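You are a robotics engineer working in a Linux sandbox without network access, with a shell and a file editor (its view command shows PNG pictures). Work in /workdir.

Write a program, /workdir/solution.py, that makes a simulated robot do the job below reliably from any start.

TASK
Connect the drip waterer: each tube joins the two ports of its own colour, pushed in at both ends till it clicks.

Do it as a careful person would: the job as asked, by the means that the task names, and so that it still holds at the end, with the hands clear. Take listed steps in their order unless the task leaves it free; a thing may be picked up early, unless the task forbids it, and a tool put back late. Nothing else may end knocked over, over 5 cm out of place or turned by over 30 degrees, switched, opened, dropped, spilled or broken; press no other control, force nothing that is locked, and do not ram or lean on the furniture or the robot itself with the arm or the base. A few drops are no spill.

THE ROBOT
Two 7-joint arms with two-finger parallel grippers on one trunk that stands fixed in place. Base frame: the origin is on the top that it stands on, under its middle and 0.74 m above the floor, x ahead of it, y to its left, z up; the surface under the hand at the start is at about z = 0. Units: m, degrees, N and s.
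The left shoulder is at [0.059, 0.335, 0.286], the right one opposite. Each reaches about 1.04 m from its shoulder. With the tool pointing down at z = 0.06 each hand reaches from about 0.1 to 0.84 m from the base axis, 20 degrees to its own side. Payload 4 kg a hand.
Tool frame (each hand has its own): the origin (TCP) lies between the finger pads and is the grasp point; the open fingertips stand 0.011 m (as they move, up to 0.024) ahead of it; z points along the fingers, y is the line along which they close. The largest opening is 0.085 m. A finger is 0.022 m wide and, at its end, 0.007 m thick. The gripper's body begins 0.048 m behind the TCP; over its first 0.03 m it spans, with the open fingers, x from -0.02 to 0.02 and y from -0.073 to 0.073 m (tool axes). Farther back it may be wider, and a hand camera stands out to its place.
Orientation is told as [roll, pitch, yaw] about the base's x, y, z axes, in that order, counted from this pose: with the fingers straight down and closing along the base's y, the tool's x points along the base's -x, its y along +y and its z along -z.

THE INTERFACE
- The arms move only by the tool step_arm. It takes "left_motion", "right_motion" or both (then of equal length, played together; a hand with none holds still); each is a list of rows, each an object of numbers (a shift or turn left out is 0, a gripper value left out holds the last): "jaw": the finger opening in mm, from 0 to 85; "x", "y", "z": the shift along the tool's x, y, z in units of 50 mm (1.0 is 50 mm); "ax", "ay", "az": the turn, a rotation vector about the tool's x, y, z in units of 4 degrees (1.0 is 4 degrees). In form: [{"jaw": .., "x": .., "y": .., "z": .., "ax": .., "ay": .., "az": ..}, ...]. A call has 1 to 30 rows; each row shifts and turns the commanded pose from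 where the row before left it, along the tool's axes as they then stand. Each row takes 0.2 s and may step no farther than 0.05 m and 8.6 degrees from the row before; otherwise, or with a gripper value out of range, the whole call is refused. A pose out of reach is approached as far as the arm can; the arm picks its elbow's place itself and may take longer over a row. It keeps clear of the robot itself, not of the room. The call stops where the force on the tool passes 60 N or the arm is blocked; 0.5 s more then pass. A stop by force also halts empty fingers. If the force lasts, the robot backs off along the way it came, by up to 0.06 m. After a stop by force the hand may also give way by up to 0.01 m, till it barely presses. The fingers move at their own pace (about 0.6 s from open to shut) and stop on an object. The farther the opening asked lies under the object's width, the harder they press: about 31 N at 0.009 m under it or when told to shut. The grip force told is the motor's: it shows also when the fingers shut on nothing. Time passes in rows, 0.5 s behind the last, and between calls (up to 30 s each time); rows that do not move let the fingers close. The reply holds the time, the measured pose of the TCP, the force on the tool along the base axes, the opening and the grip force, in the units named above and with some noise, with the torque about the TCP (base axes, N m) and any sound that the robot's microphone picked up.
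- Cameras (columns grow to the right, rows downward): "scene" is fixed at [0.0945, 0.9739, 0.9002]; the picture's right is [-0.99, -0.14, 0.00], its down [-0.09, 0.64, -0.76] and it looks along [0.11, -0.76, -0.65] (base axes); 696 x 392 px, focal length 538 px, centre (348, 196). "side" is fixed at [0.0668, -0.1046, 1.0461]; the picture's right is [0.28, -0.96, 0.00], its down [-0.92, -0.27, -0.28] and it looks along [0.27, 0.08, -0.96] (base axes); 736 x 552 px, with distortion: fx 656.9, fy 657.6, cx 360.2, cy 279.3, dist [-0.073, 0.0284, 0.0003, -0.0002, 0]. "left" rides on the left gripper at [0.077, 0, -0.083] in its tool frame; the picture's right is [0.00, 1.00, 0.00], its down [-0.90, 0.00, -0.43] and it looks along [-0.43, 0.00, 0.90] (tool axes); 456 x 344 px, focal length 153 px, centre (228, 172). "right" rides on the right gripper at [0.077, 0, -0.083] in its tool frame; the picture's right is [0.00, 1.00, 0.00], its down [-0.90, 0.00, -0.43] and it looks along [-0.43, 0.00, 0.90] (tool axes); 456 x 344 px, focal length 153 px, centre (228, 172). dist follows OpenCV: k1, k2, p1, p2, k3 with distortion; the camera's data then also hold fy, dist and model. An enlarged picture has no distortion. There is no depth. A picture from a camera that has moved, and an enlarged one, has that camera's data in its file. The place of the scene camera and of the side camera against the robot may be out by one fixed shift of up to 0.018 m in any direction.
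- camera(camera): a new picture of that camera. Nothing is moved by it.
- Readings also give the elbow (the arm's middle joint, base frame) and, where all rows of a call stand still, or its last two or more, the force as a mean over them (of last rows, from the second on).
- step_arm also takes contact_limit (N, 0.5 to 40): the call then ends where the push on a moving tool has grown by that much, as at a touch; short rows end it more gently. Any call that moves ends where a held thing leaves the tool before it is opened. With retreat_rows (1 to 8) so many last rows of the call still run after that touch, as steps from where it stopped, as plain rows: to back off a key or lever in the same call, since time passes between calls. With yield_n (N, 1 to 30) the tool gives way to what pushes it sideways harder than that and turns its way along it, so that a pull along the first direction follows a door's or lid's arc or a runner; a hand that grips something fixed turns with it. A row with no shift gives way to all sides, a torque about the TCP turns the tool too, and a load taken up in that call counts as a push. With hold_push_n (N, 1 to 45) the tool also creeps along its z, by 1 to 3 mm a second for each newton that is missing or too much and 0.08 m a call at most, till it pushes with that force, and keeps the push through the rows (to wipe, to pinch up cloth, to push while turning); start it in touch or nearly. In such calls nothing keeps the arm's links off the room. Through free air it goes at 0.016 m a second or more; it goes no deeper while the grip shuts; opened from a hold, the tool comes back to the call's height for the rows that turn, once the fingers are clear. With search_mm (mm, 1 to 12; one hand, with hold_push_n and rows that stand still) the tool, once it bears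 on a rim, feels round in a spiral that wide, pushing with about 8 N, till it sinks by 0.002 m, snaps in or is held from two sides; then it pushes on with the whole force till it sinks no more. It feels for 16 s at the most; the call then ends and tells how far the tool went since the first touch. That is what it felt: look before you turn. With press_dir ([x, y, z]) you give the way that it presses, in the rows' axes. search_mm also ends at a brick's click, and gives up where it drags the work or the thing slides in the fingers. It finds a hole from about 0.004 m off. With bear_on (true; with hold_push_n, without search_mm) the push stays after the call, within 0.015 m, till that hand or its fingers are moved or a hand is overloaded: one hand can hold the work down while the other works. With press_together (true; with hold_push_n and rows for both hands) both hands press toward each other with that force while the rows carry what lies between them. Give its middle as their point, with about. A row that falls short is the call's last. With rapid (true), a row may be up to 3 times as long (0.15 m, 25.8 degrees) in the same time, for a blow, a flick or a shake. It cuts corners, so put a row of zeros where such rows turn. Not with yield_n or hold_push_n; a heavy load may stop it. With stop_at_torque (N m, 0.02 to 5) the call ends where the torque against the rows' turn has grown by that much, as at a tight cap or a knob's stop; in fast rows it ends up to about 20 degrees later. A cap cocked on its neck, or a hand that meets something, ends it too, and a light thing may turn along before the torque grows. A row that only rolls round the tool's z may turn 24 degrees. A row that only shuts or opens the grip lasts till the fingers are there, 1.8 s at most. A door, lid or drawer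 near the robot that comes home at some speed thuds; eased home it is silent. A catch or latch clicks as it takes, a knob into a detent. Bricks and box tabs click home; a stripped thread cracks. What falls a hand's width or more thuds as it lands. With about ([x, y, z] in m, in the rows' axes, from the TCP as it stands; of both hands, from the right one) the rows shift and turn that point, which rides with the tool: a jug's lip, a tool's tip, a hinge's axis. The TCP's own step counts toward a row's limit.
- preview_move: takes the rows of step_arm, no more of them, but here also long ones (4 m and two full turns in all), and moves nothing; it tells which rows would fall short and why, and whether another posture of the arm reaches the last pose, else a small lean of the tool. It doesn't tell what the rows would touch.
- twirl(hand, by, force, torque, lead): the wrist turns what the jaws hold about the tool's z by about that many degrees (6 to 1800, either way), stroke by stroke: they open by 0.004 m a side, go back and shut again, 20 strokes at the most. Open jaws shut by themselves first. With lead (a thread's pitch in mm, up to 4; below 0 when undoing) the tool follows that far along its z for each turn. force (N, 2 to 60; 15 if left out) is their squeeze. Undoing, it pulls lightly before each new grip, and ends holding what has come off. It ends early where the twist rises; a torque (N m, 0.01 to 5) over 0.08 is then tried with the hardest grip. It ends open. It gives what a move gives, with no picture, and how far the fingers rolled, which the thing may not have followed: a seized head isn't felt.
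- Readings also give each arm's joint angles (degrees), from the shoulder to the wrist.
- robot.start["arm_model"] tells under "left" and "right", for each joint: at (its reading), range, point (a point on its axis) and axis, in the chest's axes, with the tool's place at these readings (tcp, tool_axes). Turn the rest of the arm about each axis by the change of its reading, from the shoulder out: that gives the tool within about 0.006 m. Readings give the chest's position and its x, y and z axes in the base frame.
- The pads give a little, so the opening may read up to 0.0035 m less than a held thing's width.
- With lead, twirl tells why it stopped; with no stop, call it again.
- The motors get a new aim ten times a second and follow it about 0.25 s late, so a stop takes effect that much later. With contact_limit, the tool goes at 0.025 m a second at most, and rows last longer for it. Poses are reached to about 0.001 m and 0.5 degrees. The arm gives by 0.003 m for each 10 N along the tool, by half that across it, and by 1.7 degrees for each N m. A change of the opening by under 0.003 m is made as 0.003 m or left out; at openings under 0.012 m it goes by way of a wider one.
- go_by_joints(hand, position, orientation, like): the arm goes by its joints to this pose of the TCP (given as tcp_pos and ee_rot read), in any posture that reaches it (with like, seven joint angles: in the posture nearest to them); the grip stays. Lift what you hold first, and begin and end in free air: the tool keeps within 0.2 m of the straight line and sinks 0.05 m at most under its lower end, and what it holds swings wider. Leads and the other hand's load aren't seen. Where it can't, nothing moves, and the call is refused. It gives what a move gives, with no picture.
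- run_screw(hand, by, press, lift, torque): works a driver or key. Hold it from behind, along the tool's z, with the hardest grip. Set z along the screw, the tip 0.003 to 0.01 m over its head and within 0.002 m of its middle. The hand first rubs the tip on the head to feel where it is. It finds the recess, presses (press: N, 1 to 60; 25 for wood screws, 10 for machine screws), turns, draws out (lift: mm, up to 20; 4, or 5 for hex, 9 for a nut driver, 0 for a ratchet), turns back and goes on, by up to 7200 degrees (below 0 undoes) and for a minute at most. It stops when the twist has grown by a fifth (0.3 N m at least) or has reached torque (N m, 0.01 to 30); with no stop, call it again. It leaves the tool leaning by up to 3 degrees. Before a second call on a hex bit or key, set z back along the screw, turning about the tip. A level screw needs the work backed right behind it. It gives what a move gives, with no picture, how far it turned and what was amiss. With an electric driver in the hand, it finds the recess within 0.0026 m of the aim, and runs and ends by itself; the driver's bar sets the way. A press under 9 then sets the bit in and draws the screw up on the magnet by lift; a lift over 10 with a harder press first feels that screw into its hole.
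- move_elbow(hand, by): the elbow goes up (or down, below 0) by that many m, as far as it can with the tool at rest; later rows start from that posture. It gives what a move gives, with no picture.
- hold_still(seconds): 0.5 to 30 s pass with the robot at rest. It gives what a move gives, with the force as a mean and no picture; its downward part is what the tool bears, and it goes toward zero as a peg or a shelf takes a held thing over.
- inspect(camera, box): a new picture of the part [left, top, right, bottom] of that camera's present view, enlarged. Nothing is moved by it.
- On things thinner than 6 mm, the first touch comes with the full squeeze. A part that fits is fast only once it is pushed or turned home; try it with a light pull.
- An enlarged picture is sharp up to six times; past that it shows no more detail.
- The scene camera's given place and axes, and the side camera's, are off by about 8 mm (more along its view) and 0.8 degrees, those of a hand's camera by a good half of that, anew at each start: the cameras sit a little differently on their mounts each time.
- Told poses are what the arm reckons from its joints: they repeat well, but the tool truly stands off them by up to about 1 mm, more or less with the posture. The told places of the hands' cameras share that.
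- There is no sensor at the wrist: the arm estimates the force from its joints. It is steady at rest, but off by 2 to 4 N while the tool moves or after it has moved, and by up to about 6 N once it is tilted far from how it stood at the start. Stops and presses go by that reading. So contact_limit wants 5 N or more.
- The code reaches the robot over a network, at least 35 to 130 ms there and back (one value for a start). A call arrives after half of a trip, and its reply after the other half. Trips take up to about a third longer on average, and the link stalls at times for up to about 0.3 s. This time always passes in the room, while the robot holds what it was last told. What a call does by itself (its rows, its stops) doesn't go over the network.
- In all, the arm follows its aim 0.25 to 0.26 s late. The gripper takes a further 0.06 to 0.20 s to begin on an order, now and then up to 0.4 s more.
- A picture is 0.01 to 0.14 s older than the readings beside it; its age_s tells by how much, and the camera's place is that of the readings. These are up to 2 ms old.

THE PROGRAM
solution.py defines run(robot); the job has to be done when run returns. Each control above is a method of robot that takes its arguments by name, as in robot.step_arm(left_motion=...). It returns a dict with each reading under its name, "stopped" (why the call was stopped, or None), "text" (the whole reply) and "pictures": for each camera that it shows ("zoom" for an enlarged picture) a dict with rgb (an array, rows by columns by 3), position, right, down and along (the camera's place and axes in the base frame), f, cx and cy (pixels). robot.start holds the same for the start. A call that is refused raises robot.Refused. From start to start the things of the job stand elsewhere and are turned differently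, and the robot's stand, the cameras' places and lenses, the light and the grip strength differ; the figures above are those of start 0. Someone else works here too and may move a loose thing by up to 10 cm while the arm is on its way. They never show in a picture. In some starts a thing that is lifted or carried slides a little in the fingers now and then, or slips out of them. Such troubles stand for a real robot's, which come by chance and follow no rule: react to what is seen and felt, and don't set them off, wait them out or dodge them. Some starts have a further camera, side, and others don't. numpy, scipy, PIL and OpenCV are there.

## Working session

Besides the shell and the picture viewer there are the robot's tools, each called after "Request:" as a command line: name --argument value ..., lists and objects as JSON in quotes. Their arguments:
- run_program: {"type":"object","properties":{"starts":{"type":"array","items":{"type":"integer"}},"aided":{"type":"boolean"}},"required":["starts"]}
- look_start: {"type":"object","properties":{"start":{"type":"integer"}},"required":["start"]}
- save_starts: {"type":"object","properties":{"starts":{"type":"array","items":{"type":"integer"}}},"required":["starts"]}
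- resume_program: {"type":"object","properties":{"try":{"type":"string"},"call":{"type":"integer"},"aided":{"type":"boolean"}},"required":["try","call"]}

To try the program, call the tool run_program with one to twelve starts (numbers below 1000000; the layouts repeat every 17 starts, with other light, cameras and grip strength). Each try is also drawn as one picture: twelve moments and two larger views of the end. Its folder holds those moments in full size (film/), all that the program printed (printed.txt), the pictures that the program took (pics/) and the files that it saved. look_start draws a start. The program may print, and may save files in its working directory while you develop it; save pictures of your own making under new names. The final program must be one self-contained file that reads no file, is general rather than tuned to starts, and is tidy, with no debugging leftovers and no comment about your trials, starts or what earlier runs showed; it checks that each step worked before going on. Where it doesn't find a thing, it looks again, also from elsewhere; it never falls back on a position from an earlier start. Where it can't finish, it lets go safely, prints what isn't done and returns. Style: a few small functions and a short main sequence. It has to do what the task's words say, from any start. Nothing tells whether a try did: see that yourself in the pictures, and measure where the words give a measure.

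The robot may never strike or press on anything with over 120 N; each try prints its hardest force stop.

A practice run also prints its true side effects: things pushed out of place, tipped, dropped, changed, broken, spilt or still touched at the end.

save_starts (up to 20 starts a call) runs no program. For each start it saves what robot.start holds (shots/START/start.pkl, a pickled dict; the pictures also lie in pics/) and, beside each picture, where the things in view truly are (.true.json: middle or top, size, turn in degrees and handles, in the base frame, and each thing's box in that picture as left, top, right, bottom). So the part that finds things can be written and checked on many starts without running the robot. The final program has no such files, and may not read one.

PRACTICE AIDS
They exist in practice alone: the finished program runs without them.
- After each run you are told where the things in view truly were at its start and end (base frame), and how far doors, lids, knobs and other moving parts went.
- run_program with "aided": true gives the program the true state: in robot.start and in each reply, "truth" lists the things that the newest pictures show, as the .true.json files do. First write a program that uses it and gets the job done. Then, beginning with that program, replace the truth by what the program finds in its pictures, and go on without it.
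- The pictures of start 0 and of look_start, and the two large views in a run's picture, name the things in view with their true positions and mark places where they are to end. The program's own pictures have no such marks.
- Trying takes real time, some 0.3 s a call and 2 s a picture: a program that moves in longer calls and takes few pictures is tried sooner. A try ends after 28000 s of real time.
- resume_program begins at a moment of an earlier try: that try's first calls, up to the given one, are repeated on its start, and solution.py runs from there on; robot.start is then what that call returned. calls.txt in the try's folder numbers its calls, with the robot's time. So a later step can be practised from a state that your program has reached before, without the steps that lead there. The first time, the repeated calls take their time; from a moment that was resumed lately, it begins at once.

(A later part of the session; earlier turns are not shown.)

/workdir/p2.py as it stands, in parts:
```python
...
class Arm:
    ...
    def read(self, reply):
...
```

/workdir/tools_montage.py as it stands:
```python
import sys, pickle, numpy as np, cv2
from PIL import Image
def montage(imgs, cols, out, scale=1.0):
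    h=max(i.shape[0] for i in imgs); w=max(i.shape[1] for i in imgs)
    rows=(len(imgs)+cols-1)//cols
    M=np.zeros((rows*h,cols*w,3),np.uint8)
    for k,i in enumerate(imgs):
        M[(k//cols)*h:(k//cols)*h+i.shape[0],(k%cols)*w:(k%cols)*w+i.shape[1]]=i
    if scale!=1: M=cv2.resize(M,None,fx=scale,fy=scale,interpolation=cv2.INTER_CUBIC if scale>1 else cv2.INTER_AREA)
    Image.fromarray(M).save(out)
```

```bash
cd /workdir && cat p2.py dbg.py build.sh lg.sh
```

```text
# ---------------------------------------------------------------- moving

# How far out each elbow is at ease, and how far it may go: there is a wall on the right.
ELBOW_ROOM = {"left": (0.40, 0.62), "right": (0.355, 0.39)}


def hand_outline():
    """Points on the outside of a slightly open gripper and of its camera, in tool axes."""
    depth, half_x, half_y = np.array([(-0.2, 0.05, 0.05), (-0.10, 0.045, 0.05), (-0.078, 0.045, 0.067), (-0.075, 0.02, 0.067),
                                      (-0.067, 0.02, 0.067), (-0.027, 0.02, 0.042), (-0.013, 0.013, 0.028),
                                      (0.012, 0.011, 0.025), (0.024, 0.011, 0.018)]).T
    border = [p for p in lattice(np.linspace(-1, 1, 3), np.linspace(-1, 1, 9)) if np.abs(p).max() == 1]
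    gripper = [(a * np.interp(z, depth, half_x), b * np.interp(z, depth, half_y), z) for z in np.arange(0.024, -0.2, -0.008) for a, b in border]
    return np.vstack([gripper, lattice(np.linspace(0.05, 0.11, 5), np.linspace(-0.03, 0.03, 5), [-0.11, -0.065])])


HAND = hand_outline()


def grip_place(point, lean, jaw, floor=0.0):
    """Where the TCP goes for the fingertips to straddle a point and all but touch what lies under it."""
    axes = attitude(*lean)
    tips = lattice([-0.011, 0.011], np.array([-1, 1]) * (jaw / 2000 + 0.007), [0.024]) @ axes.T
    return point + axes[:, 2] * (floor + 0.001 - tips[:, 2].min() - point[2]) / axes[2, 2]


class Arm:
    """One arm with its hand and camera."""

    def __init__(self, robot, name):
        self.robot, self.name, self.side = robot, name, 1 if name == "left" else -1
        self.model = {key: np.array(value) for key, value in robot.start["arm_model"][name].items()}
        self.chest = np.array(robot.start["chest position"])
        self.shoulder = self.chest + self.model["point"][1]
        self.mount, self.calibrated, self.clicks = np.zeros(6), False, 0
        self.read(robot.start)
        self.lean = np.array([robot.start[name + "_ee_rot"][2], 0.0, 0.0])

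    def read(self, reply):
        self.place = np.array(reply[self.name + "_tcp_pos"])
        self.axes = Rotation.from_euler("xyz", reply[self.name + "_ee_rot"], degrees=True).as_matrix() @ FINGERS_DOWN
        self.joints = np.array(reply[self.name + "_joint angles"])
        self.force = np.array(reply[self.name + "_force"])
        self.opening = reply[self.name + "_opening"]
        self.clicks += "snap" in str(reply.get("heard"))
        if (reply.get("stopped") or reply.get("heard")) and "sank and bears" not in str(reply.get("stopped")): log("     >", reply.get("stopped"), reply.get("heard"), self.place, self.force, reply["time"])  #D
        return reply

    def natural(self, yaw):
        """The same heading, counted the way round that this wrist can turn."""
        return self.side * ((self.side * yaw + 45) % 360 - 45)

    def forward(self, joints):
        """The tool's place and axes, and the elbow's place, at these joint angles."""
        model, turn, shift = self.model, np.eye(3), self.chest
        turns = Rotation.from_rotvec(model["axis"] * (joints - model["at"])[:, None], degrees=True).as_matrix()
        for k, (point, own) in enumerate(zip(model["point"], turns)):
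            if k == 3:
                elbow = turn @ point + shift
            shift, turn = shift + turn @ (point - own @ point), turn @ own
        return turn @ model["tcp"] + shift, turn @ model["tool_axes"].T, elbow

    def strain(self, q, elbow):
        """How near a posture comes to each of its bounds: 0 is at ease, 1 is as far as it should go."""
        ease, limit = ELBOW_ROOM[self.name]
        outward = (elbow[1] * self.side - ease) / (limit - ease)
        return np.maximum(0, [(45 - q[5]) / 22, (q[5] - 95) / 16, (abs(q[6]) - 135) / 25, (q[3] - 130) / 11, outward])

    def posture(self, place, lean):
        """Joint angles for a pose, with the elbow in and the wrist well bent, and their strain."""
        axes = attitude(*lean)

        def cost(q):
            p, a, elbow = self.forward(q)
            strain = self.strain(q, elbow)
            return np.r_[(p - place) * 1000, (a - axes).ravel() * 80, strain * 0.3, max(strain[-1] - 1, 0) * 100, (q[2] + 15) * 0.003]

        low, high = (self.model["range"] + [3, -3]).T
        low[2], high[2], low[5] = -70, 20, 15
        wrist = place - 0.31 * axes[:, 2] - self.shoulder
        bearing = np.degrees(np.arctan2(wrist[1], wrist[0]))
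        seed = np.clip([-self.side * bearing - 13, 30, -15, 100, 20, 60, 177 - self.side * (lean[0] - bearing)], low + 1, high - 1)
        fit = least_squares(cost, seed, bounds=(low, high), x_scale=10.0, xtol=1e-4, ftol=1e-4, max_nfev=80)
        return fit.x, np.abs(fit.fun[:12]).max() + self.strain(fit.x, self.forward(fit.x)[2]).max()

    def fly(self, place, lean, stride=0.13):
        """Go through free air along a straight line, in short hops between chosen postures."""
        start, goal = np.r_[self.place, self.lean], np.r_[place, lean]
        count = int(max(np.linalg.norm((goal - start)[:3]) / stride, np.abs(goal - start)[3:].max() / 50)) + 1
        for aim in np.linspace(start, goal, count + 1)[1:]:
            joints, strain = self.posture(aim[:3], aim[3:])
            reached, axes, _ = self.forward(joints)
            angles = Rotation.from_matrix(axes @ FINGERS_DOWN).as_euler("xyz", degrees=True)
            if strain > 1.2: log("     fly", self.name, aim, "strain %.2f" % strain, joints.round())  #D
            try:
                reply = self.robot.go_by_joints(hand=self.name, position=reached.tolist(), orientation=angles.tolist(), like=joints.tolist())
            except self.robot.Refused as refusal:
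                raise Setback(f"the {self.name} arm found no way: {refusal}")
            self.lean = aim[3:]
            if self.read(reply)["stopped"]:
                raise Setback(f"the {self.name} arm was stopped: {reply['stopped']}")

    def glide(self, place, lean=None, pace=0.02, **options):
        """Move the tool in a straight line, by at most pace a row, turning it to a lean if one is given."""
        turn = np.zeros(3)
        if lean is not None:
            self.lean, turn = np.array(lean, float), Rotation.from_matrix(self.axes.T @ attitude(*lean)).as_rotvec()
        shift, rows = place - self.place, []
        count = min(30, int(max(np.linalg.norm(shift) / pace, np.degrees(np.linalg.norm(turn)) / 6)) + 1)
        for k in range(count):
            axes = self.axes @ Rotation.from_rotvec(turn * k / count).as_matrix()
            rows.append(dict(zip(("x", "y", "z", "ax", "ay", "az"), (np.r_[axes.T @ shift / 0.05, np.degrees(turn) / 4] / count).tolist())))
        return self.step(rows, **options)

    def step(self, rows, **options):
        return self.read(self.robot.step_arm(**{self.name + "_motion": rows}, **options))

    def jaw(self, millimetres):
        self.step([{"jaw": millimetres}, {}])

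    def grip(self, place, lean, jaw, width):
        """Come down along the fingers to a place and shut them there on something of this width."""
        self.jaw(jaw)
        above = [place - 0.02 * attitude(*lean)[:, 2]] if self.place[2] > place[2] + 0.03 else []
        for aim in above + [place]:
            self.glide(aim, lean, pace=0.004, contact_limit=8)
            self.rest(0.5)
            miss = self.place - aim  #D
            if np.linalg.norm(self.place - aim) > 0.0035:
                log("   down", miss * 1000, self.force)  #D
                raise Setback("the fingers met something on their way down")
        self.jaw(0)
        log("   grip", self.opening, np.round(miss * 1000, 1), self.force)  #D
        if not width - 0.0035 < self.opening < width + 0.0022:
            raise Setback(f"the fingers shut to {self.opening * 1000:.1f} mm")

    def park(self):
        self.fly([0.52, 0.36 * self.side, 0.57], [35 * self.side, 25, 0], 0.2)

    def rest(self, seconds=0.6):
        self.read(self.robot.hold_still(seconds=seconds))

    def look(self, point, zoom):
        """An enlarged view about a point in the room."""
        local = self.axes.T @ (point - self.place) - [0.077, 0, -0.083]
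        depth, half = max(local @ [-0.43, 0, 0.903], 0.01), np.array([228, 172]) / zoom
        middle = np.clip([228, 172] + 153 * np.array([local[1], local @ [-0.903, 0, -0.43]]) / depth, half, [456, 344] - half)
        box = [int(round(v)) for v in (*(middle - half), *(middle + half))]
        return View(self.robot.inspect(camera=self.name, box=box)["pictures"]["zoom"], self.mount)

    def panorama(self):
        """One sharp view of all that lies in front of the fingers, pieced together from enlarged pictures."""
        whole, f, centre = np.zeros((688, 1368, 3), np.uint8), 459.0, np.array([684.0, 516.0])
        for top, left in itertools.product((0, 114), (0, 152, 304)):
            tile = self.robot.inspect(camera=self.name, box=[left, top, left + 152, top + 115])["pictures"]["zoom"]
            scale = f / tile["f"]
            shift = centre - 0.5 - scale * (np.array([tile["cx"], tile["cy"]]) - 0.5)
            cv2.warpAffine(tile["rgb"], np.c_[np.eye(2) * scale, shift], whole.shape[1::-1], whole, borderMode=cv2.BORDER_TRANSPARENT)
        return View({**tile, "rgb": whole, "f": f, "cx": centre[0], "cy": centre[1]}, self.mount)
np.set_printoptions(precision=4, suppress=True, linewidth=220)  #D
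def log(*a):  #D
    print(" ".join(str(x) for x in a).replace("array", "").replace("np.float64", "").replace("np.float32", ""))  #D
cat p1.py dbg.py p2.py p3.py > solution.py
# compact log of a run: lg.sh <dir> [all]
if [ -z "$2" ]; then grep -v '^ *$' runs/$1/printed.txt | grep -v '^   \(close\|grip\|hold\|socket\|pulled\|mount\)' | grep -v 'pushed.*snap' | cut -c1-230; else grep -v '^ *$' runs/$1/printed.txt | cut -c1-200; fi
```

```bash
cd /workdir && sed -n 236,300p p3.py
```

```text
        rim = [depth, arm.side * RIM_OFFSET, SOIL_HEIGHT]
        options = [(self.service_cost(planter, pose) + abs(abs(pose[2] - planter.home[2]) - 14) / 50, pose) for pose in self.roomier_poses(planter)]
        log("   nudge options", [(round(p[2]), round(c, 2)) for c, p in options])  #D
        for cost, pose in sorted(options, key=lambda option: option[0]):
            for turn, sign in (0, 1), (180, -1):
                leans = [(arm.natural(p[2] + turn), sign * tilt, 0) for p in (planter.pose, pose)]
                way = [(grip_place(planter.at(rim, p), lean, RIM_JAW, SOIL_HEIGHT - 0.001), lean) for p, lean in zip((planter.pose, pose), leans)]
                if cost < np.inf and all(self.trouble(arm, [place], lean, planter) <= 1 for place, lean in way):
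                    log("   nudge from", planter.pose, "to", pose, np.round(leans[0]))  #D
                    self.goal = pose  #D
                    return arm, *way
        return None


class Job:
    """The steps that change the table. One arm works while the other is parked."""

    def __init__(self, robot):
        self.arm = Arm(robot, "left")
        self.table = Table([self.arm, Arm(robot, "right")])

    # Looking

    def use(self, arm):
        if arm is not self.arm:
            self.arm.park()
        self.arm = arm
        if not arm.calibrated:
            self.calibrate(arm)

    def overlook(self, lookout):
        self.arm.fly(lookout, [0, 12, 0], 0.2)
        self.arm.rest()
        return self.arm.panorama()

    def find_pump(self):
        self.table.arms[1].park()
        for lookout in LOOKOUTS:
            pose, colours = locate(self.overlook(lookout), self.table.pump)
            if len(colours) >= 3:
                self.table.pump.pose = pose
                return
        raise Setback("the pump was not found")

    def calibrate(self, arm):
        """Measure how the camera sits on the hand, from the pump's rings and from the fingers themselves."""
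        pump, views = self.table.pump, []
        middle = pump.at([0, 0, PORT_HEIGHT])
        arm.fly(middle + [-0.16, 0, 0.22], [0, 15, 0], 0.2)
        arm.jaw(15)
        tips = arm.place + arm.axes @ [0.011, 0, 0.012]
        fingers = arm.look(tips, 6)
        arm.jaw(85)
        for yaw, tilt, back, up in (0, 15, 0.12, 0.14), (-30, 15, 0.11, 0.11), (0, 0, 0.07, 0.12), (30, 15, 0.11, 0.11), (0, 35, 0.08, 0.07):
            yaw += pump.pose[2]
            arm.fly(middle - back * heading(yaw) + up * UP, [yaw, tilt, 0])
            arm.rest(0.8)
            views.append(arm.look(middle, 2.4))
        arm.fly(middle + [-0.12, 0, 0.2], [0, 15, 0])
        arm.mount, pump.pose = fit_mount(views, pump, (fingers, tips, mirror_column(fingers, tips)))
        arm.calibrated = True

    def survey(self):
        """Find the open ports and the loose couplers, looking from further places while any is missing."""
        table, seen, found = self.table, set(), []
```

```bash
cd /workdir && sed -n 1,250p p1.py
```

```text
"""Connect the drip waterer: push both couplers of every tube into the two ports of its colour.

Lengths are in metres and angles in degrees. A lean is (yaw, tilt, roll) of a hand; a pose is (x, y, yaw).
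"""
import itertools
from collections import Counter, namedtuple

import cv2
import numpy as np
from scipy import ndimage
from scipy.optimize import least_squares, minimize
from scipy.spatial.transform import Rotation

UP = np.array([0.0, 0.0, 1.0])
FINGERS_DOWN = np.diag([-1.0, 1.0, -1.0])
# Hue and its spread for each tube, shortest first, so that later tubes lie round the earlier ones.
HUES = {"white": None, "yellow": (48, 11), "blue": (223, 16), "green": (131, 25), "red": (0, 12)}
PORT_HEIGHT, RING_OUTER, RING_INNER = 0.036, 0.0147, 0.0059
COUPLER_RADIUS, COUPLER_HALF, STEM_LENGTH, TUBE_RADIUS = 0.0075, 0.012, 0.011, 0.003
RIM_OFFSET, RIM_WIDTH, SOIL_HEIGHT = 0.076, 0.008, 0.0685

End = namedtuple("End", "colour centre yaw")
# How a coupler sits in the fingers: its middle in the tool's axes, and the tilt of the hand at which it is level.
Hold = namedtuple("Hold", "offset tilt")


class Setback(Exception):
    """A step did not work; the hand lets go and the job is looked over again."""


# ---------------------------------------------------------------- geometry

def heading(yaw):
    return np.array([np.cos(np.radians(yaw)), np.sin(np.radians(yaw)), 0.0])


def frame(yaw):
    """Rows: ahead, left and up for something that faces along yaw."""
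    return np.array([heading(yaw), heading(yaw + 90), UP])


def attitude(yaw, tilt, roll):
    """Tool axes for a hand that faces along yaw, leans back by tilt and rolls about that heading."""
    return Rotation.from_euler("yxz", [-tilt, roll, yaw], degrees=True).as_matrix() @ FINGERS_DOWN


def ramp(x, zero, one):
    return np.clip((x - zero) / (one - zero), 0, 1)


def lattice(*axes):
    return np.stack(np.meshgrid(*axes, indexing="ij"), -1).reshape(-1, len(axes))


def circles(yaw, radii, angles):
    """Points (angles by radii by 3) on upright circles that face along yaw; angle 0 is the top."""
    angles = np.radians(angles)[:, None]
    return (np.cos(angles) * UP - np.sin(angles) * heading(yaw + 90))[:, None] * np.asarray(radii)[:, None]


def barrel(*sections):
    """Corners of an eight-sided body along x, from its (x, half width) sections."""
    angles = np.radians(np.arange(22.5, 360, 45))
    return np.array([[x, r * 1.082 * np.cos(a), r * 1.082 * np.sin(a)] for x, r in sections for a in angles])


BODY = barrel((-0.012, 0.0065), (-0.011, 0.0075), (0.011, 0.0075), (0.012, 0.0065))
BOOT = barrel((-0.020, 0.0037), (-0.012, 0.0046))
STEM = barrel((0.012, 0.0028), (0.022, 0.0028), (0.023, 0.002))
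TAIL = barrel((-0.040, 0.008), (-0.020, 0.0037))


def facet_edges():
    """The edges of a coupler that show from behind, and last three lines across its smooth top, as pairs of points."""
    def rim(x, radius, first=-67.5, last=67.5):
        angles = np.radians(np.arange(first, last + 1, 45))
        return np.c_[np.full(len(angles), x), radius * np.sin(angles), radius * np.cos(angles)]

    rear, front = rim(-0.011, 0.0081), rim(0.011, 0.0081)
    lines = [rear, front, (rear[1], front[1]), (rear[2], front[2]), rim(-0.011, 0.0081, 112.5, 157.5), rim(-0.011, 0.0081, -157.5, -112.5),
             rim(-0.012, 0.007), rim(-0.02, 0.0039, -45, 45), rim(-0.02, 0.0039, 80, 125), rim(-0.02, 0.0039, -125, -80), rim(-0.008, 0.0081)]
    return np.array([pair for line in lines for pair in zip(line, line[1:])])


EDGES = facet_edges()


class Station:
    """A thing with ports. Its pose is that of the middle of the face that bears them, looking into it."""

    def __init__(self, name, ports, blocks, least_tilt=10, leeway=0.15):
        self.name, self.ports, self.least_tilt, self.leeway = name, ports, least_tilt, leeway
        self.blocks = [((near, -half, 0), (far, half, top)) for near, far, half, top in blocks]
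        self.joined, self.failures = set(), Counter()
        self.pose = self.home = None
        self.handled = False

    def open_ports(self):
        return [colour for colour in self.ports if colour not in self.joined]

    def update(self, pose, colours):
        """Take over a newly seen pose if the station has moved; home is where it stood before the robot moved it."""
        moved = np.inf if self.pose is None else max(np.linalg.norm(self.port(c, pose) - self.port(c)) for c in colours)
        if moved > 0.025 and not self.handled:
            self.home = pose
        if moved > 0.005:
            log("  ", self.name, "at", pose, "was", self.pose, "" if self.handled or moved < 0.015 or moved > 1 else "SOMEONE")  #D
            self.pose = pose
        self.handled = False

    def at(self, local, pose=None):
        """Points given in this station's own axes, as places in the room."""
        x, y, yaw = self.pose if pose is None else pose
        return np.asarray(local) @ frame(yaw) + [x, y, 0]

    def port(self, colour, pose=None):
        return self.at([0, self.ports[colour], PORT_HEIGHT], pose)

    def boxes(self):
        plugs = [((-0.032, self.ports[c] - COUPLER_RADIUS, PORT_HEIGHT - COUPLER_RADIUS),
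                  (0, self.ports[c] + COUPLER_RADIUS, PORT_HEIGHT + COUPLER_RADIUS)) for c in self.joined]
        return np.array(self.blocks + plugs)

    def gap(self, points, pose=None):
        """The least distance from these points to the station; below zero where one is inside."""
        x, y, yaw = self.pose if pose is None else pose
        local = ((points - [x, y, 0]) @ frame(yaw).T)[:, None]
        boxes = self.boxes()
        beyond = np.maximum(boxes[:, 0] - local, local - boxes[:, 1])
        return (np.linalg.norm(np.maximum(beyond, 0), axis=-1) + np.minimum(beyond.max(-1), 0)).min()


def make_stations():
    """The kit: where each port sits to the left of its face's middle, and blocks (near, far, half width, top)."""
    planter = [(0, 0.13, 0.08, 0.075), (0.03, 0.13, 0.08, 0.155)]
    return [Station("pump", {"white": 0.08, "blue": 0.04, "red": 0.0, "green": -0.04, "yellow": -0.08}, [(0, 0.075, 0.104, 0.072)], leeway=0.005),
            Station("canister", {"white": 0.0}, [(0, 0.23, 0.055, 0.128), (0.01, 0.21, 0.025, 0.166)], least_tilt=25),
            Station("left planter", {"red": 0.04, "blue": -0.04}, planter),
            Station("right planter", {"yellow": 0.04, "green": -0.04}, planter)]


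# ---------------------------------------------------------------- seeing

def values_at(image, pixels):
    """An image's values between its pixels; zero outside it."""
    flat = np.resize((pixels - 0.5).astype(np.float32), (pixels.size // 2048 + 1, 1024, 2))
    values = cv2.remap(np.asarray(image, np.float32), flat, None, cv2.INTER_LINEAR)
    return values.reshape(-1, *image.shape[2:])[:pixels.size // 2].reshape(pixels.shape[:-1] + image.shape[2:])


class View:
    """A hand camera's picture, with its pose corrected for how the camera sits on its mount."""

    def __init__(self, picture, mount):
        self.picture, self.rgb, self.tints = picture, picture["rgb"], {}
        told = np.column_stack([picture["right"], picture["down"], picture["along"]])
        self.origin = picture["position"] + told @ mount[:3]
        self.axes = (Rotation.from_matrix(told) * Rotation.from_rotvec(mount[3:])).as_matrix()
        self.f, self.centre = picture["f"], np.array([picture["cx"], picture["cy"]])

    def project(self, points):
        local = (points - self.origin) @ self.axes
        return self.centre + self.f * local[..., :2] / np.maximum(local[..., 2:], 1e-3)

    def onto(self, pixels, point, normal):
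        """Where the rays through these pixels meet a plane."""
        flat = (pixels - self.centre) / self.f
        rays = np.concatenate([flat, np.ones_like(flat[..., :1])], -1) @ self.axes.T
        return self.origin + rays * ((point - self.origin) @ normal / (rays @ normal))[..., None]

    def sample(self, image, points):
        """Values of an image of this view at points in the room."""
        return values_at(image, self.project(points))

    def tint(self, colour):
        """How much each pixel looks like this colour, from 0 to 1."""
        if not self.tints:
            smooth = cv2.GaussianBlur(self.rgb.astype(np.float32) / 255, (0, 0), 0.7)
            hue, saturation, value = cv2.split(cv2.cvtColor(smooth, cv2.COLOR_RGB2HSV))
            for name, band in HUES.items():
                if band is None:
                    self.tints[name] = ramp(saturation, 0.28, 0.18) * ramp(value, 0.25, 0.40)
                else:
                    off = np.abs((hue - band[0] + 180) % 360 - 180)
                    self.tints[name] = ramp(off, band[1] + 3, band[1] - 3) * ramp(saturation, 0.25, 0.42) * ramp(value, 0.06, 0.12)
        return self.tints[colour]

    def blank(self, station):
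        """Take a station out of the tints, so that it is not mistaken for anything else."""
        for (low, high), colour in itertools.product(station.boxes(), HUES):
            corners = self.project(station.at(lattice(*zip(low - 0.002, high + 0.002))))
            cv2.fillConvexPoly(self.tint(colour), cv2.convexHull(corners.astype(np.int32)), 0)


def spot_rings(view, colour):
    """The likeliest open ports of this colour in a picture, as (score, centre)."""
    tint = view.tint(colour)
    places = lattice(np.arange(0.3, 0.72, 0.002), np.arange(-0.48, 0.48, 0.002), [PORT_HEIGHT])
    places = places[(view.sample(tint, places[:, None] + [0.01 * UP, -0.01 * UP]) > 0.3).all(1)]
    places = places[view.sample(view.rgb, places).max(1) < 0.8 * view.sample(view.rgb, places + 0.01 * UP).max(1)]
    if len(places) == 0:
        return []
    scores = np.zeros(len(places))
    for yaw in range(-30, 31, 10):
        points = places[:, None, None] + circles(yaw, [0.002, 0.0085, 0.012, 0.019], np.arange(0, 360, 30))
        rgb, coloured = view.sample(view.rgb, points), view.sample(tint, points)
        paint = np.median(rgb[:, :, 1:3], (1, 2), keepdims=True) + 1
        alike = (coloured * ramp(np.linalg.norm(rgb - paint, axis=-1) / np.linalg.norm(paint, axis=-1), 0.35, 0.15)).mean(1)
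        scores = np.maximum(scores, coloured[..., 1:3].mean((1, 2)) * (1 - alike[:, 0]) * (1 - alike[:, 3]))
    found = []
    while scores.max() > 0.55 and len(found) < 4:
        found.append((scores.max(), places[scores.argmax()]))
        scores[np.linalg.norm(places - found[-1][1], axis=1) < 0.02] = 0
    return found


def ring_edges(view, centre, yaw):
    """Pixels on the outer and inner rim of a port's ring, and the radius that each should have."""
    angles = np.arange(0, 360, 7.5)
    paint = np.median(view.sample(view.rgb, centre + circles(yaw, [0.009, 0.011], angles)), (0, 1))
    pixels, radii = [], []
    for radius, span in ((RING_OUTER, 0.0035), (RING_INNER, -0.002)):
        points = centre + circles(yaw, radius + np.linspace(-span, span, 41), angles)
        change = np.linalg.norm(view.sample(view.rgb, points) - paint, axis=-1)
        slope = ndimage.gaussian_filter1d(change, 2.5, axis=1, order=1)
        k = slope.argmax(1)
        sound = (k > 2) & (k < 38) & (change[:, 0] < 0.3 * np.linalg.norm(paint)) & (slope.max(1) > 0.8)
        pixels.append(view.project(points[np.arange(len(k)), k])[sound])
        radii.append(np.full(sound.sum(), radius))
    return np.concatenate(pixels), np.concatenate(radii)


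def ring_misfit(view, edges, centre, yaw):
    """How far, in millimetres, each of these edge pixels lies off its rim."""
    return (np.linalg.norm(view.onto(edges[0], centre, heading(yaw)) - centre, axis=1) - edges[1]) * 1000


def fit_rings(view, station, pose, centres):
    """A station's pose from the rims of its rings, given roughly as {colour: centre}, and the share of rim that fits."""
    for _ in range(4):
        edges = {colour: ring_edges(view, centre, pose[2]) for colour, centre in centres.items()}
        if sum(len(radii) for _, radii in edges.values()) < 20:
            return pose, 0.0
        fit = least_squares(lambda p: np.concatenate([ring_misfit(view, e, station.port(c, p), p[2]) for c, e in edges.items()]),
                            pose, loss="soft_l1", f_scale=0.3, x_scale=[0.001, 0.001, 1])
        pose, centres = fit.x, {colour: station.port(colour, fit.x) for colour in centres}
    return pose, (np.abs(fit.fun) < 1.0).sum() / (96 * len(centres))


def locate(view, station):
```

```bash
cd /workdir && sed -n 250,470p p1.py
```

```text
def locate(view, station):
    """The pose of a station from its open ports in a picture, and the colours of the ports seen."""
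    rings = [(colour, score, centre) for colour in station.open_ports() for score, centre in spot_rings(view, colour)
             if station.pose is None or np.linalg.norm(centre - station.port(colour)) < station.leeway]
    best = (0.0, None, {})
    for colour, _, centre in rings:
        def fellows(pose):
            return {c: other for c, _, other in rings if np.linalg.norm(other - station.port(c, pose)) < 0.007}

        poses = [np.r_[(centre - station.ports[colour] * heading(yaw + 90))[:2], yaw] for yaw in sorted(range(-44, 45, 2), key=abs)]
        pose = max(poses, key=lambda p: len(fellows(p)))
        centres = fellows(pose)
        if len(centres) >= len(best[2]):
            pose, share = fit_rings(view, station, pose, centres)
            if share > 0.4 and abs(pose[2]) < 60 and share * len(centres) > best[0]:
                best = (share * len(centres), pose, centres)
    return best[1], list(best[2])


def plug_cover(view, station, colour):
    """How much of the place just before a port shows its colour: near 1 with a coupler in it, near 0 without."""
    patch = lattice(-np.arange(0.012, 0.031, 0.002), np.arange(-0.006, 0.0061, 0.002), [0]) @ frame(station.pose[2])
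    return view.sample(view.tint(colour), station.port(colour) + patch).mean()


def shows_open(view, station, colour):
    return plug_cover(view, station, colour) < 0.35 and any(np.linalg.norm(c - station.port(colour)) < 0.025 for _, c in spot_rings(view, colour))


def fit_mount(views, pump, fingers):
    """How a camera sits on its mount, and the pump's pose, from views of its open ports taken from several sides.

    fingers is (view, point between the fingertips, column of that view about which they are mirrored).
    """
    sightings = []
    for k, view in enumerate(views):
        for colour in pump.open_ports():
            for centre in [c for _, c in spot_rings(view, colour) if np.linalg.norm(c - pump.port(colour)) < 0.03][:1]:
                for _ in range(3):
                    edges = ring_edges(view, centre, pump.pose[2])
                    centre = least_squares(lambda c: np.r_[ring_misfit(view, edges, c, pump.pose[2]), c - centre], centre,
                                           loss="soft_l1", f_scale=0.3, x_scale=0.001).x
                if len(edges[1]) > 50:
                    sightings.append((k, colour, edges))
    if len({k for k, _, _ in sightings}) < 4:
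        raise Setback("the pump's rings were not seen from enough sides")

    def misfit(x):
        mount, pose, slack = x[:6], x[6:9], x[9:].reshape(-1, 3)
        moved = [View(view.picture, mount) for view in views]
        rims = np.concatenate([ring_misfit(moved[k], edges, pump.port(c, pose) + slack[k], pose[2]) for k, c, edges in sightings])
        aside = View(fingers[0].picture, mount).project(fingers[1])[0] - fingers[2]
        return np.r_[rims / (1 + (rims / 0.6) ** 2) ** 0.25, aside * 3, mount[:3] * 200, mount[3:] * 100, slack.ravel() * 2000]

    scale = np.r_[[0.001] * 3, [0.005] * 3, 0.001, 0.001, 1, [0.001] * 3 * len(views)]
    x = least_squares(misfit, np.r_[np.zeros(6), pump.pose, np.zeros(3 * len(views))], x_scale=scale, xtol=1e-4, ftol=1e-4).x
    log("   mount", x[:9], len(sightings), np.abs(x[9:]).max())  #D
    return x[:6], x[6:9]


def mirror_column(view, middle):
    """The column of a picture about which the fingers, with this point between them, are mirror images."""
    column, row = np.round(view.project(middle)).astype(int)
    grey = cv2.GaussianBlur(view.rgb[max(row - 20, 0):row + 70].astype(np.float32).mean(2), (0, 0), 1.2)
    slope = np.clip(np.gradient(grey, axis=1), -4, 4)
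    columns = np.arange(max(column - 70, 110), min(column + 70, grey.shape[1] - 110))
    scores = [-(slope[:, c + 45:c + 110] * slope[:, c - 110:c - 45][:, ::-1]).sum() for c in columns]
    return columns[np.argmax(scores)]


def coupler_match(view, colour, centre, yaw):
    """How well a coupler at this place explains the picture: (outline, dark stem), each from 0 to 1."""
    shapes = [view.project(centre + part @ frame(yaw)) - 0.5 for part in (BODY, BOOT, STEM, TAIL)]
    halo = int(0.003 * view.f / max((centre - view.origin) @ view.axes[:, 2], 0.05)) + 1
    low = np.floor(np.vstack(shapes[:3]).min(0)).astype(int) - halo - 1
    high = np.ceil(np.vstack(shapes[:3]).max(0)).astype(int) + halo + 2
    if low.min() < 0 or high[0] > view.rgb.shape[1] or high[1] > view.rgb.shape[0]:
        return 0.0, 0.0
    window = np.s_[low[1]:high[1], low[0]:high[0]]
    tint, grey = view.tint(colour)[window], view.rgb[window].max(2)
    scale = max(1, 160 // max(tint.shape))
    masks = []
    for shape in shapes:
        mask = np.zeros((tint.shape[0] * scale, tint.shape[1] * scale), np.uint8)
        corners = np.round(((shape - low + 0.5) * scale - 0.5) * 16).astype(np.int32)
        cv2.fillConvexPoly(mask, cv2.convexHull(corners), 255, cv2.LINE_AA, 4)
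        masks.append(cv2.resize(mask, tint.shape[::-1], interpolation=cv2.INTER_AREA) / np.float32(255))
    solid = np.maximum(masks[0], masks[1])
    around = np.clip(cv2.dilate(solid, np.ones((2 * halo + 1,) * 2)) - np.maximum(solid, masks[3]), 0, 1)
    stem = np.clip(masks[2] - solid, 0, 1)
    dark = (1 - tint) * ramp(grey / ((grey * solid).sum() / solid.sum() + 1), 0.75, 0.45)
    return (tint * solid).sum() / (solid.sum() + (tint * around).sum()), (dark * stem).sum() / (stem.sum() + 1)


def fit_coupler(view, colour, near):
    """The coupler that lies on the table near a point, and how well it matches."""
    def match(x):
        centre = np.array([x[0], x[1], COUPLER_RADIUS])
        return np.dot(coupler_match(view, colour, centre, x[2]), [0.9, 0.1])

    def polish(yaw):
        start = np.array([near[0], near[1], yaw])
        simplex = np.vstack([start, start + np.diag([0.002, 0.002, 8])])
        x = minimize(lambda x: -match(x), start, method="Nelder-Mead", options={"initial_simplex": simplex, "fatol": 2e-4, "xatol": 9}).x
        return End(colour, np.array([x[0], x[1], COUPLER_RADIUS]), (x[2] + 180) % 360 - 180), match(x)

    def tube_behind(end):
        line = np.linspace(0.022, 0.036, 8)[:, None] * heading(end.yaw)
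        return (view.sample(view.tint(colour), end.centre - 0.002 * UP - line) - view.sample(view.tint(colour), end.centre + line)).mean()

    yaw = max(range(0, 360, 15), key=lambda yaw: match([near[0], near[1], yaw]))
    return max(polish(yaw), polish(yaw + 180), key=lambda fit: fit[1] + 0.2 * tube_behind(fit[0]))


def spot_couplers(view, colour):
    """What may be couplers of this colour on the table in a picture, as (end, match), the surest first."""
    xs, ys = np.arange(0.09, 0.62, 0.001), np.arange(-0.46, 0.46, 0.001)
    places = lattice(xs, ys, [COUPLER_RADIUS]).reshape(len(xs), len(ys), 3)
    depth = ndimage.distance_transform_edt(ndimage.binary_closing(view.sample(view.tint(colour), places) > 0.5))
    labels, _ = ndimage.label(depth > 5.5)
    found = []
    for k, box in enumerate(ndimage.find_objects(labels), 1):
        core = labels[box] == k
        if depth[box][core].max() < 17 and max(core.shape) < 90:
            found.append(fit_coupler(view, colour, np.average(places[box][core], 0, (depth[box][core] - 5.5) ** 3)))
    return sorted(found, key=lambda fit: -fit[1])


def trace(view, end):
    """Follow a tube back from its coupler, also under other tubes: yields (point, yaw toward the coupler) at every centimetre."""
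    tint, yaw = cv2.GaussianBlur(view.tint(end.colour), (0, 0), 1.5), end.yaw
    point = end.centre * [1, 1, 0] + TUBE_RADIUS * UP - 0.025 * heading(yaw)
    for _ in range(27):
        yield point, yaw
        for spread, reach in (45, np.arange(0.004, 0.025, 0.002)), (25, np.arange(0.025, 0.06, 0.002)):
            yaws = yaw + np.arange(-spread, spread + 1, 5)
            cover = view.sample(tint, point - np.array([heading(a) for a in yaws])[:, None] * reach[:, None]).mean(1)
            if cover.max() > 0.25:
                break
        else:
            return
        yaw = yaws[cover.argmax()]
        point = point - 0.01 * heading(yaw)


def centre_on_tube(view, colour, point, yaw):
    """The point on the middle line of a tube that runs along yaw near this point."""
    points = point + lattice([-0.004, 0, 0.004], np.arange(-0.012, 0.0121, 0.0005), [0]) @ frame(yaw)
    tint = view.sample(view.tint(colour), points) > 0.5
    if not 18 < tint.sum() < 60:
        raise Setback("the tube does not lie as it seemed to")
    return points[tint].mean(0)


def tube_map(view, colours):
    """Where tubes of these colours lie in a picture, without the fringes that blur makes."""
    tints = [view.tint(colour) for colour in colours] or [view.tint("white") * 0]
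    return cv2.morphologyEx(np.max(tints, 0), cv2.MORPH_OPEN, np.ones((3, 3)))


def crosses(view, tubes, start, stop):
    """Whether a straight line over the table meets one of these tubes."""
    points = np.linspace(start, stop, int(np.linalg.norm(stop - start) / 0.0015) + 2) * [1, 1, 0] + 2 * TUBE_RADIUS * UP
    return (view.sample(tubes, points) > 0.5).sum() >= 2


def crowded(view, others, centre, yaw, radius, jaw):
    """Whether another tube lies where the fingers would come down beside this point."""
    reach = np.arange(radius + 0.002, jaw / 2000 + 0.0085, 0.001)
    prints = lattice(np.arange(-0.014, 0.0141, 0.001), np.r_[-reach, reach], [0]) @ frame(yaw)
    return (view.sample(others, centre * [1, 1, 0] + 0.004 * UP + prints) > 0.5).sum() > 20


def edge_match(view, image, centres, axes, gap):
    """How well the edges of a coupler, at each of these places, lie on steps in an image."""
    corners = view.project(centres[:, None, None] + np.einsum("nij,ekj->neki", axes, EDGES))
    along = corners[:, :, 1:] - corners[:, :, :1]
    across = along[..., ::-1] * [gap, -gap] / np.linalg.norm(along, axis=-1, keepdims=True)
    pixels = corners[:, :, :1] + along * np.linspace(0.15, 0.85, 6)[:, None]
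    steps = np.tanh(np.linalg.norm(values_at(image, pixels + across) - values_at(image, pixels - across), axis=-1) / 0.2).mean(2)
    return (steps[:, :-3].sum(1) - steps[:, -3:].sum(1)) / (len(EDGES) - 3)


def sight_hold(view, place, tool, hold):
    """How a coupler now sits in the fingers of a tool at this place, and how well that matches; hold is how it last sat."""
    centre, axes = place + tool @ hold.offset, tool @ attitude(0, hold.tilt, 0).T
    ray = (centre - view.origin) / np.linalg.norm(centre - view.origin)
    shifts = np.array([np.cross(ray, axes[:, 1]), ray, axes[:, 1]]) / 1000
    coarse, fine = (cv2.GaussianBlur(np.log(view.rgb.astype(np.float32) + 20), (0, 0), blur) for blur in (1.5, 1.0))

    def match(x, image, gap):
        turned = axes @ Rotation.from_euler("xy", x[:, 3:], degrees=True).as_matrix()
        return edge_match(view, image, centre + x[:, :3] @ shifts, turned, gap) - 0.002 * x[:, 1] ** 2

    def polish(x):
        options = {"initial_simplex": np.vstack([x, x + np.diag([0.3, 1.5, 0.3, 4, 2])]), "xatol": 0.1, "fatol": 1e-4}
        fit = minimize(lambda x: -match(x[None], fine, 1.5)[0], x, method="Nelder-Mead", options=options)
        return -fit.fun - 0.06 * (max(abs(fit.x[0]) / 2, abs(fit.x[4]) / 4) > 1), fit.x

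    seeds = []
    for pitch in np.arange(-24, np.degrees(np.arccos(ray @ axes[:, 0])) - 12, 2):
        grid = lattice(np.arange(-9, 9.1, 0.4), [-3, 0, 3], [-0.8, 0, 0.8], np.arange(-20, 21, 8), [pitch])
        scores = match(grid, coarse, 2.5)
        seeds.append((scores.max() + (pitch == 0), grid[scores.argmax()]))
    score, x = max((polish(x) for _, x in sorted(seeds, key=lambda seed: -seed[0])[:6]), key=lambda fit: fit[0])
    log("   hold", np.round(x, 1), round(score, 2))  #D
    return Hold(hold.offset + tool.T @ (x[:3] @ shifts), hold.tilt + x[4]), score


def sight_socket(view, colour, port, yaw, roll):
    """Where a port's socket is, seen through the gap between the fingers; None if it is not near that place."""
    shifts = lattice([0], np.arange(-0.007, 0.0071, 0.00025), np.arange(-0.006, 0.0061, 0.00025)) @ frame(yaw)
    around, top = np.arange(0, 360, 15), roll + np.arange(-24, 25, 6)
    pairs = np.vstack([circles(yaw, [RING_INNER - 0.0005, RING_INNER + 0.0005], around), circles(yaw, [0.0028, 0.0037], around),
                       circles(yaw, [RING_OUTER - 0.0005, RING_OUTER + 0.0005], top)])
    rgb = view.sample(view.rgb, port + shifts[:, None, None] + pairs)
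    scores = np.tanh(np.linalg.norm(rgb[:, :, 0] - rgb[:, :, 1], axis=-1) / 40).mean(1)
    socket = port + shifts[scores.argmax()]
    painted = view.sample(view.tint(colour), socket + circles(yaw, [0.008, 0.010, 0.012], top)).mean()
    log("   socket", frame(yaw) @ (socket - port) * 1000, round(scores.max(), 2), round(painted, 2))  #D
    return view.onto(view.project(socket), port, UP) if scores.max() > 0.45 and painted > 0.3 else None
```

```bash
cd /workdir && ls runs | tail -8; for s in 70 72 75; do echo "== $s"; sh lg.sh 018_start$s all | grep -v '^   \(mount\|rest\|no plan\)' | cut -c1-150 | awk 'NR<90' | grep -B7 -A2 'pushed' | grep -v '^--' > tmp/l_$s.txt; wc -l tmp/l_$s.txt; done; cat t_pics.py; cat t_corner.py
```

```text
017_start63
017_start67
018_start70
018_start72
018_start75
018_start78
018_start80
018_start84
== 70
56 tmp/l_70.txt
== 72
76 tmp/l_72.txt
== 75
63 tmp/l_75.txt
# list zoom pictures taken low, with camera height: t_pics.py run
import sys,glob,json
for f in sorted(glob.glob(f'runs/{sys.argv[1]}/pics/*_zoom.json'),key=lambda f:int(f.split('/')[-1].split('_')[0])):
    j=json.load(open(f)); n=int(f.split('/')[-1].split('_')[0])
    if j['position'][2]<0.3 and int(sys.argv[2])<=n<=int(sys.argv[3]): print(n,'(%.2f %.2f %.2f)'%tuple(j['position']),end='  ')
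import re,glob,sys
import numpy as np
rows=[]
for f in sorted(sum([glob.glob(f'runs/{n}_*/printed.txt') for n in sys.argv[1:]],[])):
    for blk in re.split(r'\n(?=connect|shift)',open(f).read()):
        if not blk.startswith('connect') or 'pushed' not in blk: continue
        head=blk.split('\n')[0]
        lean=np.array(re.findall(r'\[([^\]]*)\]',head)[-1].split(),float)
        op=float(re.search(r'grip (\S+)',blk)[1])
        H=[np.array(h.split(),float) for h in re.findall(r'hold \[(.*?)\]',blk)]
        P=re.findall(r'pushed \[(.*?)\] \[.*?\] (\S+)',blk)
        rows.append((f.split('/')[1],head.split()[1],lean[1],lean[2],op,H[0][3],H[-1][3],H[-1][4],len(H),[p[1] for p in P],P[-1][0],'trouble' in blk))
print(len(rows))
for r in rows:
    if r[4]>0.0152 or abs(r[5])>6 or r[9]!=['snap'] or r[11] or r[8]>2: print(*r)
import collections
print(collections.Counter((r[2],abs(r[3])) for r in rows))
```

```bash
cd /workdir && for s in 70 72 75; do echo "== $s"; python - <<E
import re
t=open('runs/018_start$s/printed.txt').read()
for blk in re.split(r'\n(?=connect|shift)',t):
    if blk.startswith('connect') and ('trouble' in blk or blk.count('pushed')>1): print('\n'.join(l[:150] for l in blk.split('\n') if l.strip() and not l.startswith('   no plan')))
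E
done
```

```text
== 70
connect white [0.36 0.16] to canister left [70. 28.  0.] regrip
   caged 7.6 -1.0 -11 0.74
   grip 0.0157 [-0.   0.1 -1. ] [ 1.  -2.1  1.1]
   hold [ 4.9 -0.2  0.9  4.  -3.8] 0.43
   hold [-0.7  1.  -0.3  8.7  0.3] 0.53
   socket [-0.   -0.25 -0.5 ] 0.99 1.0
   pushed [-12.5  -1.4  -5.6] [-7.6 -4.   1.6] None  [ 14.  40. -32. 129.  99.  38.  60.]
   pushed [-10.9  -0.9 -12.2] [-5.6 -4.8  1.7] None  [ 18.  42. -30. 127.  96.  42.  61.]
   pulled 0.2 0.5
   hold [-2.8  1.8 -1.   0.3  4.5] 0.69
   hold [-0.  -0.3 -0.2  0.5  0.1] 0.71
   socket [ 0.   -0.5  -0.25] 0.85 1.0
   pushed [ 0.7 -0.2  0.5] [-0.5 -0.5  0.1] snap : it sank and bears again, or is held from [ 21.  42. -29. 124.  88.  46.  69.]
   pulled 0.4 5.2
== 72
connect white [0.36 0.2 ] to canister left [90. 28. -8.] regrip
   caged 4.5 -0.4 -11 0.76
   grip 0.0151 [-0.3 -0.1  0.8] [1.3 0.4 2.2]
   hold [ 1.2 -0.2 -0.6 22.7  3.5] 0.51
   hold [-1.8  0.6  0.8 21.1  0.4] 0.51
   socket [ 0.    0.   -0.75] 0.92 1.0
     > stopped in row 3 (left hand): the held thing left the tool; the commanded pose is now the measured one None [0.4014 0.142  0.055 ] [-1.1  2.4  
   pushed [-6.9 -1.  -2.2] [-1.1  2.4  0.7] None : the held thing left the tool; the comman [ 49.  41. -12. 128.  80.  47.  58.]
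   trouble: the white coupler slipped out of the fingers
Setback: the white coupler slipped out of the fingers
connect blue [ 0.36 -0.08] to pump right [-80.  16.   0.] regrip
   caged 1.2 -0.6 19 0.61
   grip 0.0149 [ 0.  -0.4 -0. ] [-0.9 -1.5 -0.2]
   hold [ 6.7  2.4  0.1 -1.4  4. ] 0.52
   hold [ 0.5  4.8 -0.4  0.8 -2.3] 0.76
   socket [0. 0. 0.] 0.86 1.0
   pushed [-5.7  1.2  3.5] [-7.4 -5.9 -7.4] None  [ 27.  42. -30. 110.  65.  35.  76.]
   pushed [-3.3 -4.5  4.1] [-8.5  3.5 -6.5] None  [ 25.  40. -26. 116.  75.  24.  69.]
   pulled 0.1 -3.0
   hold [-2.7 -0.3  0.3 -0.6 10.6] 0.78
   hold [ 0.2  0.1 -0.1 -1.1 -0.1] 0.86
   socket [-0.    0.25  0.  ] 0.86 1.0
   pushed [ 0.1 -0.1  0.7] [-1.7  1.1 -0.3] snap ): it sank and bears again, or is held fro [ 42.  40. -13. 114.  75.  30.  60.]
   pulled 0.0 4.3
== 75
connect yellow [ 0.3584 -0.1737] to right planter right [-74.  16.   0.]
   close [1.3001 0.6863] -0.1 0.97
   grip 0.0149 [ 0.1 -0.6 -0.3] [-2.6  0.   1.9]
   hold [ 0.7 -0.5  1.  -9.1 -3.3] 0.5
   hold [-0.1  0.4  0.7 -9.8 -2.9] 0.52
   socket [ 0.  2. -1.] 0.91 1.0
   pushed [-1.9 -0.7  2.4] [-3.4 -0.5  0.2] None ): it sank and bears again, or is held fro [ -3.  42. -31. 106.  49.  36. 114.]
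   pushed [51.  15.7  5.1] [-19.6   4.4   1.2] None  [ -7.  53. -39.  85.  38.  54. 130.]
   pulled 0.7 -15.7
     > stopped in row 5 (right hand): the force on the tool changed by as much as was asked; the commanded pose now lies on the row's line, as far alo
   hold [-1.5  0.1  1.7  0.6  2.4] 0.86
   socket [-0.   -3.25 -2.  ] 0.37 0.0
   trouble: the yellow port is not where it was
   rest at [ 0.34 -0.16] -6 0.22
     > stopped in row 4 (right hand): the force on the tool changed by as much as was asked; the commanded pose now lies on the row's line, as far alo
Setback: the yellow port is not where it was
   right planter at [  0.5941  -0.237  -20.5127] was [ 0.5521 -0.2505 -5.7715] SOMEONE
   nudge options [(-21, (0.64)), (-17, (0.5)), (-13, (0.51)), (-9, (0.57)), (-5, (0.33)), (-1, (0.46)), (3, (0.59))]
   nudge from [  0.5941  -0.237  -20.5127] to [ 0.5802 -0.272  -4.5127] [-201.  -10.    0.]
   grip 0.0089 [ 0.1 -0.2  0.7] [-2.8 -1.4  4.4]
   slid [ 1.1358 10.7823  2.1545] [-2.3 12.4  3.6] 0.0101
   slid [3.0358 2.9823 2.1545] [ 0.9 14.6  8.9] 0.0096
   right planter at [ 0.5875 -0.2682 -4.2437] was [  0.5941  -0.237  -20.5127] 
```

```bash
cd /workdir && python t_pics.py 018_start72 0 200; echo; cat mont.py; grep -n 'inspect\|hold_push' runs/018_start72/calls.txt | head -5
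```

```text
19 (0.26 -0.05 0.24)  23 (0.30 0.05 0.21)  27 (0.33 -0.05 0.24)  30 (0.30 -0.15 0.21)  34 (0.29 -0.05 0.13)  54 (0.40 -0.08 0.15)  63 (0.41 -0.08 0.09)  71 (0.33 -0.14 0.12)  72 (0.33 -0.14 0.12)  108 (0.26 -0.05 0.24)  112 (0.30 0.05 0.21)  115 (0.33 -0.05 0.24)  119 (0.30 -0.16 0.21)  123 (0.29 -0.05 0.13)  134 (0.42 -0.20 0.15)  142 (0.42 -0.20 0.09)  150 (0.34 -0.23 0.11)  151 (0.34 -0.23 0.11)  179 (0.36 0.21 0.14)  187 (0.36 0.21 0.08)  195 (0.33 0.01 0.10)  196 (0.33 0.01 0.10)  
import sys, glob
from tools_montage import *
d, cols, scale = sys.argv[1], int(sys.argv[2]), float(sys.argv[3])
L=[]
for n in sys.argv[4:]:
    f=[g for g in sorted(glob.glob(f'{d}/pics/{int(n):03d}_*.png'))][0]
    i=np.array(Image.open(f).convert('RGB')); cv2.putText(i,n,(5,20),0,0.6,(255,255,0),2); L.append(i)
montage(L,cols,'tmp/a.png',scale)
5:5 7.6 s inspect
6:6 7.8 s inspect
7:7 7.9 s inspect
8:8 8.0 s inspect
9:9 8.1 s inspect
```

```bash
cd /workdir && python t_pics.py 018_start72 200 1200; echo; sh lg.sh 018_start72 | cut -c1-130 | grep '^connect\|^shift\|Setback'; python t_pics.py 018_start75 200 1200; echo;  sh lg.sh 018_start75 | cut -c1-130 | grep '^connect\|^shift\|Setback'
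```

```text
227 (0.36 0.17 0.18)  241 (0.31 0.12 0.11)  265 (0.32 0.13 0.18)  279 (0.36 0.12 0.11)  284 (0.35 0.08 0.07)  291 (0.28 0.14 0.09)  292 (0.28 0.14 0.09)  316 (0.33 0.12 0.13)  323 (0.33 0.12 0.07)  330 (0.28 0.14 0.09)  331 (0.28 0.14 0.09)  356 (0.32 0.16 0.14)  364 (0.32 0.16 0.08)  370 (0.30 0.23 0.10)  371 (0.30 0.23 0.10)  401 (0.36 -0.11 0.18)  415 (0.35 -0.00 0.11)  421 (0.34 0.02 0.09)  427 (0.33 -0.01 0.10)  428 (0.33 -0.01 0.10)  436 (0.35 -0.03 0.11)  440 (0.33 -0.01 0.11)  443 (0.32 -0.01 0.09)  444 (0.32 -0.01 0.09)  470 (0.38 -0.29 0.15)  478 (0.38 -0.29 0.09)  484 (0.34 -0.30 0.11)  485 (0.34 -0.30 0.11)  514 (0.32 -0.16 0.15)  521 (0.31 -0.16 0.08)  528 (0.34 -0.10 0.11)  529 (0.34 -0.10 0.11)  553 (0.23 0.16 0.14)  561 (0.23 0.16 0.08)  567 (0.28 0.29 0.10)  568 (0.28 0.29 0.10)  597 (0.26 -0.03 0.13)  604 (0.26 -0.03 0.07)  610 (0.32 -0.05 0.09)  611 (0.32 -0.05 0.09)  
connect yellow [0.4169 0.0253] to pump left [89. 16. -8.]
connect yellow [ 0.4019 -0.304 ] to right planter right [-105.   16.    8.]
connect white [0.336 0.103] to pump right [-101.   22.    0.]
shift white [0.3676 0.2473] 83 left [0.3676 0.2473] [83.  0.  0.] 22 0.0051
connect white [0.32 0.2 ] to canister left [83. 28.  0.] regrip
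Setback: the fingers met something on their way down
shift white [0.3205 0.2062] 90 left [0.3205 0.2062] [90.  0.  0.] 22 0.0051
connect white [0.36 0.2 ] to canister left [90. 28. -8.] regrip
Setback: the white coupler slipped out of the fingers
connect white [0.3996 0.2201] to canister left [60. 28. -8.]
connect blue [0.3084 0.2717] to left planter left [94. 22.  0.]
shift blue [ 0.3765 -0.1882] -80 right [ 0.3765 -0.1882] [-80.   0.   0.] 22 0.0051
connect blue [ 0.36 -0.08] to pump right [-80.  16.   0.] regrip
connect green [ 0.3914 -0.3986] to right planter right [-76.  16.  -8.]
connect green [ 0.309  -0.0566] to pump left [95. 16.  0.]
connect red [0.2172 0.2694] to left planter left [94. 22.  8.]
connect red [ 0.2498 -0.1499] to pump right [-95.  28.   0.]
217 (0.31 0.18 0.13)  224 (0.31 0.17 0.06)  231 (0.30 0.13 0.09)  232 (0.30 0.13 0.09)  262 (0.28 0.08 0.13)  270 (0.28 0.09 0.07)  277 (0.32 0.02 0.09)  278 (0.32 0.02 0.09)  303 (0.38 -0.01 0.16)  335 (0.33 -0.08 0.15)  343 (0.33 -0.07 0.09)  349 (0.42 -0.20 0.12)  350 (0.42 -0.20 0.12)  358 (0.51 -0.19 0.14)  362 (0.42 -0.20 0.12)  363 (0.42 -0.20 0.12)  423 (0.27 -0.20 0.16)  430 (0.26 -0.20 0.10)  436 (0.46 -0.21 0.12)  437 (0.46 -0.21 0.12)  468 (0.41 -0.13 0.15)  475 (0.40 -0.14 0.08)  482 (0.33 -0.13 0.09)  483 (0.33 -0.13 0.09)  509 (0.39 0.28 0.14)  516 (0.40 0.28 0.07)  523 (0.35 0.26 0.10)  524 (0.35 0.26 0.10)  553 (0.28 -0.03 0.14)  560 (0.29 -0.02 0.08)  566 (0.32 -0.01 0.10)  569 (0.33 -0.01 0.11)  570 (0.33 -0.01 0.11)  595 (0.22 -0.10 0.13)  602 (0.22 -0.10 0.06)  610 (0.32 -0.05 0.09)  611 (0.32 -0.05 0.09)  657 (0.15 0.26 0.19)  692 (0.24 0.15 0.14)  699 (0.24 0.15 0.08)  706 (0.35 0.29 0.10)  707 (0.35 0.29 0.10)  
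connect green [ 0.4322 -0.2625] to right planter right [-87.  16.   0.]
connect green [0.413  0.0061] to pump left [86. 16. -8.]
connect white [0.3122 0.2931] to canister left [90. 28.  0.]
connect white [ 0.2826 -0.037 ] to pump right [-90.  28.   0.]
shift yellow [ 0.3877 -0.3658] -90 right [ 0.3886 -0.1047] [-85.  10.   0.] 13 0
connect yellow [ 0.3584 -0.1737] to right planter right [-74.  16.   0.]
Setback: the yellow port is not where it was
connect yellow [ 0.3601 -0.2137] to right planter right [-6. 10.  0.]
connect yellow [ 0.3594 -0.0424] to pump left [118.  16.   0.]
connect blue [0.4223 0.3872] to left planter left [75. 22.  0.]
connect blue [ 0.2685 -0.1356] to pump right [-98.  22.   0.]
connect red [ 0.2372 -0.2209] to pump right [-81.  28.   0.]
shift red [0.145  0.3166] 98 right [0.145  0.3166] [-262.   20.   15.] 22 0
Setback: the right arm found no way: it found no way there; nothing moved
shift red [0.1451 0.3167] 98 right [0.1659 0.2037] [-77. -10.   0.] 13 0
connect red [0.217  0.2601] to left planter left [104.  22.   0.]
```

```bash
cd /workdir && python mont.py runs/018_start72 4 0.8 364 370 279 284 291 292 415 421 427 428 440 443 && cp tmp/a.png tmp/a1.png && python mont.py runs/018_start75 3 1.0 343 349 350 358 362 363
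```

```text
(no output)
```

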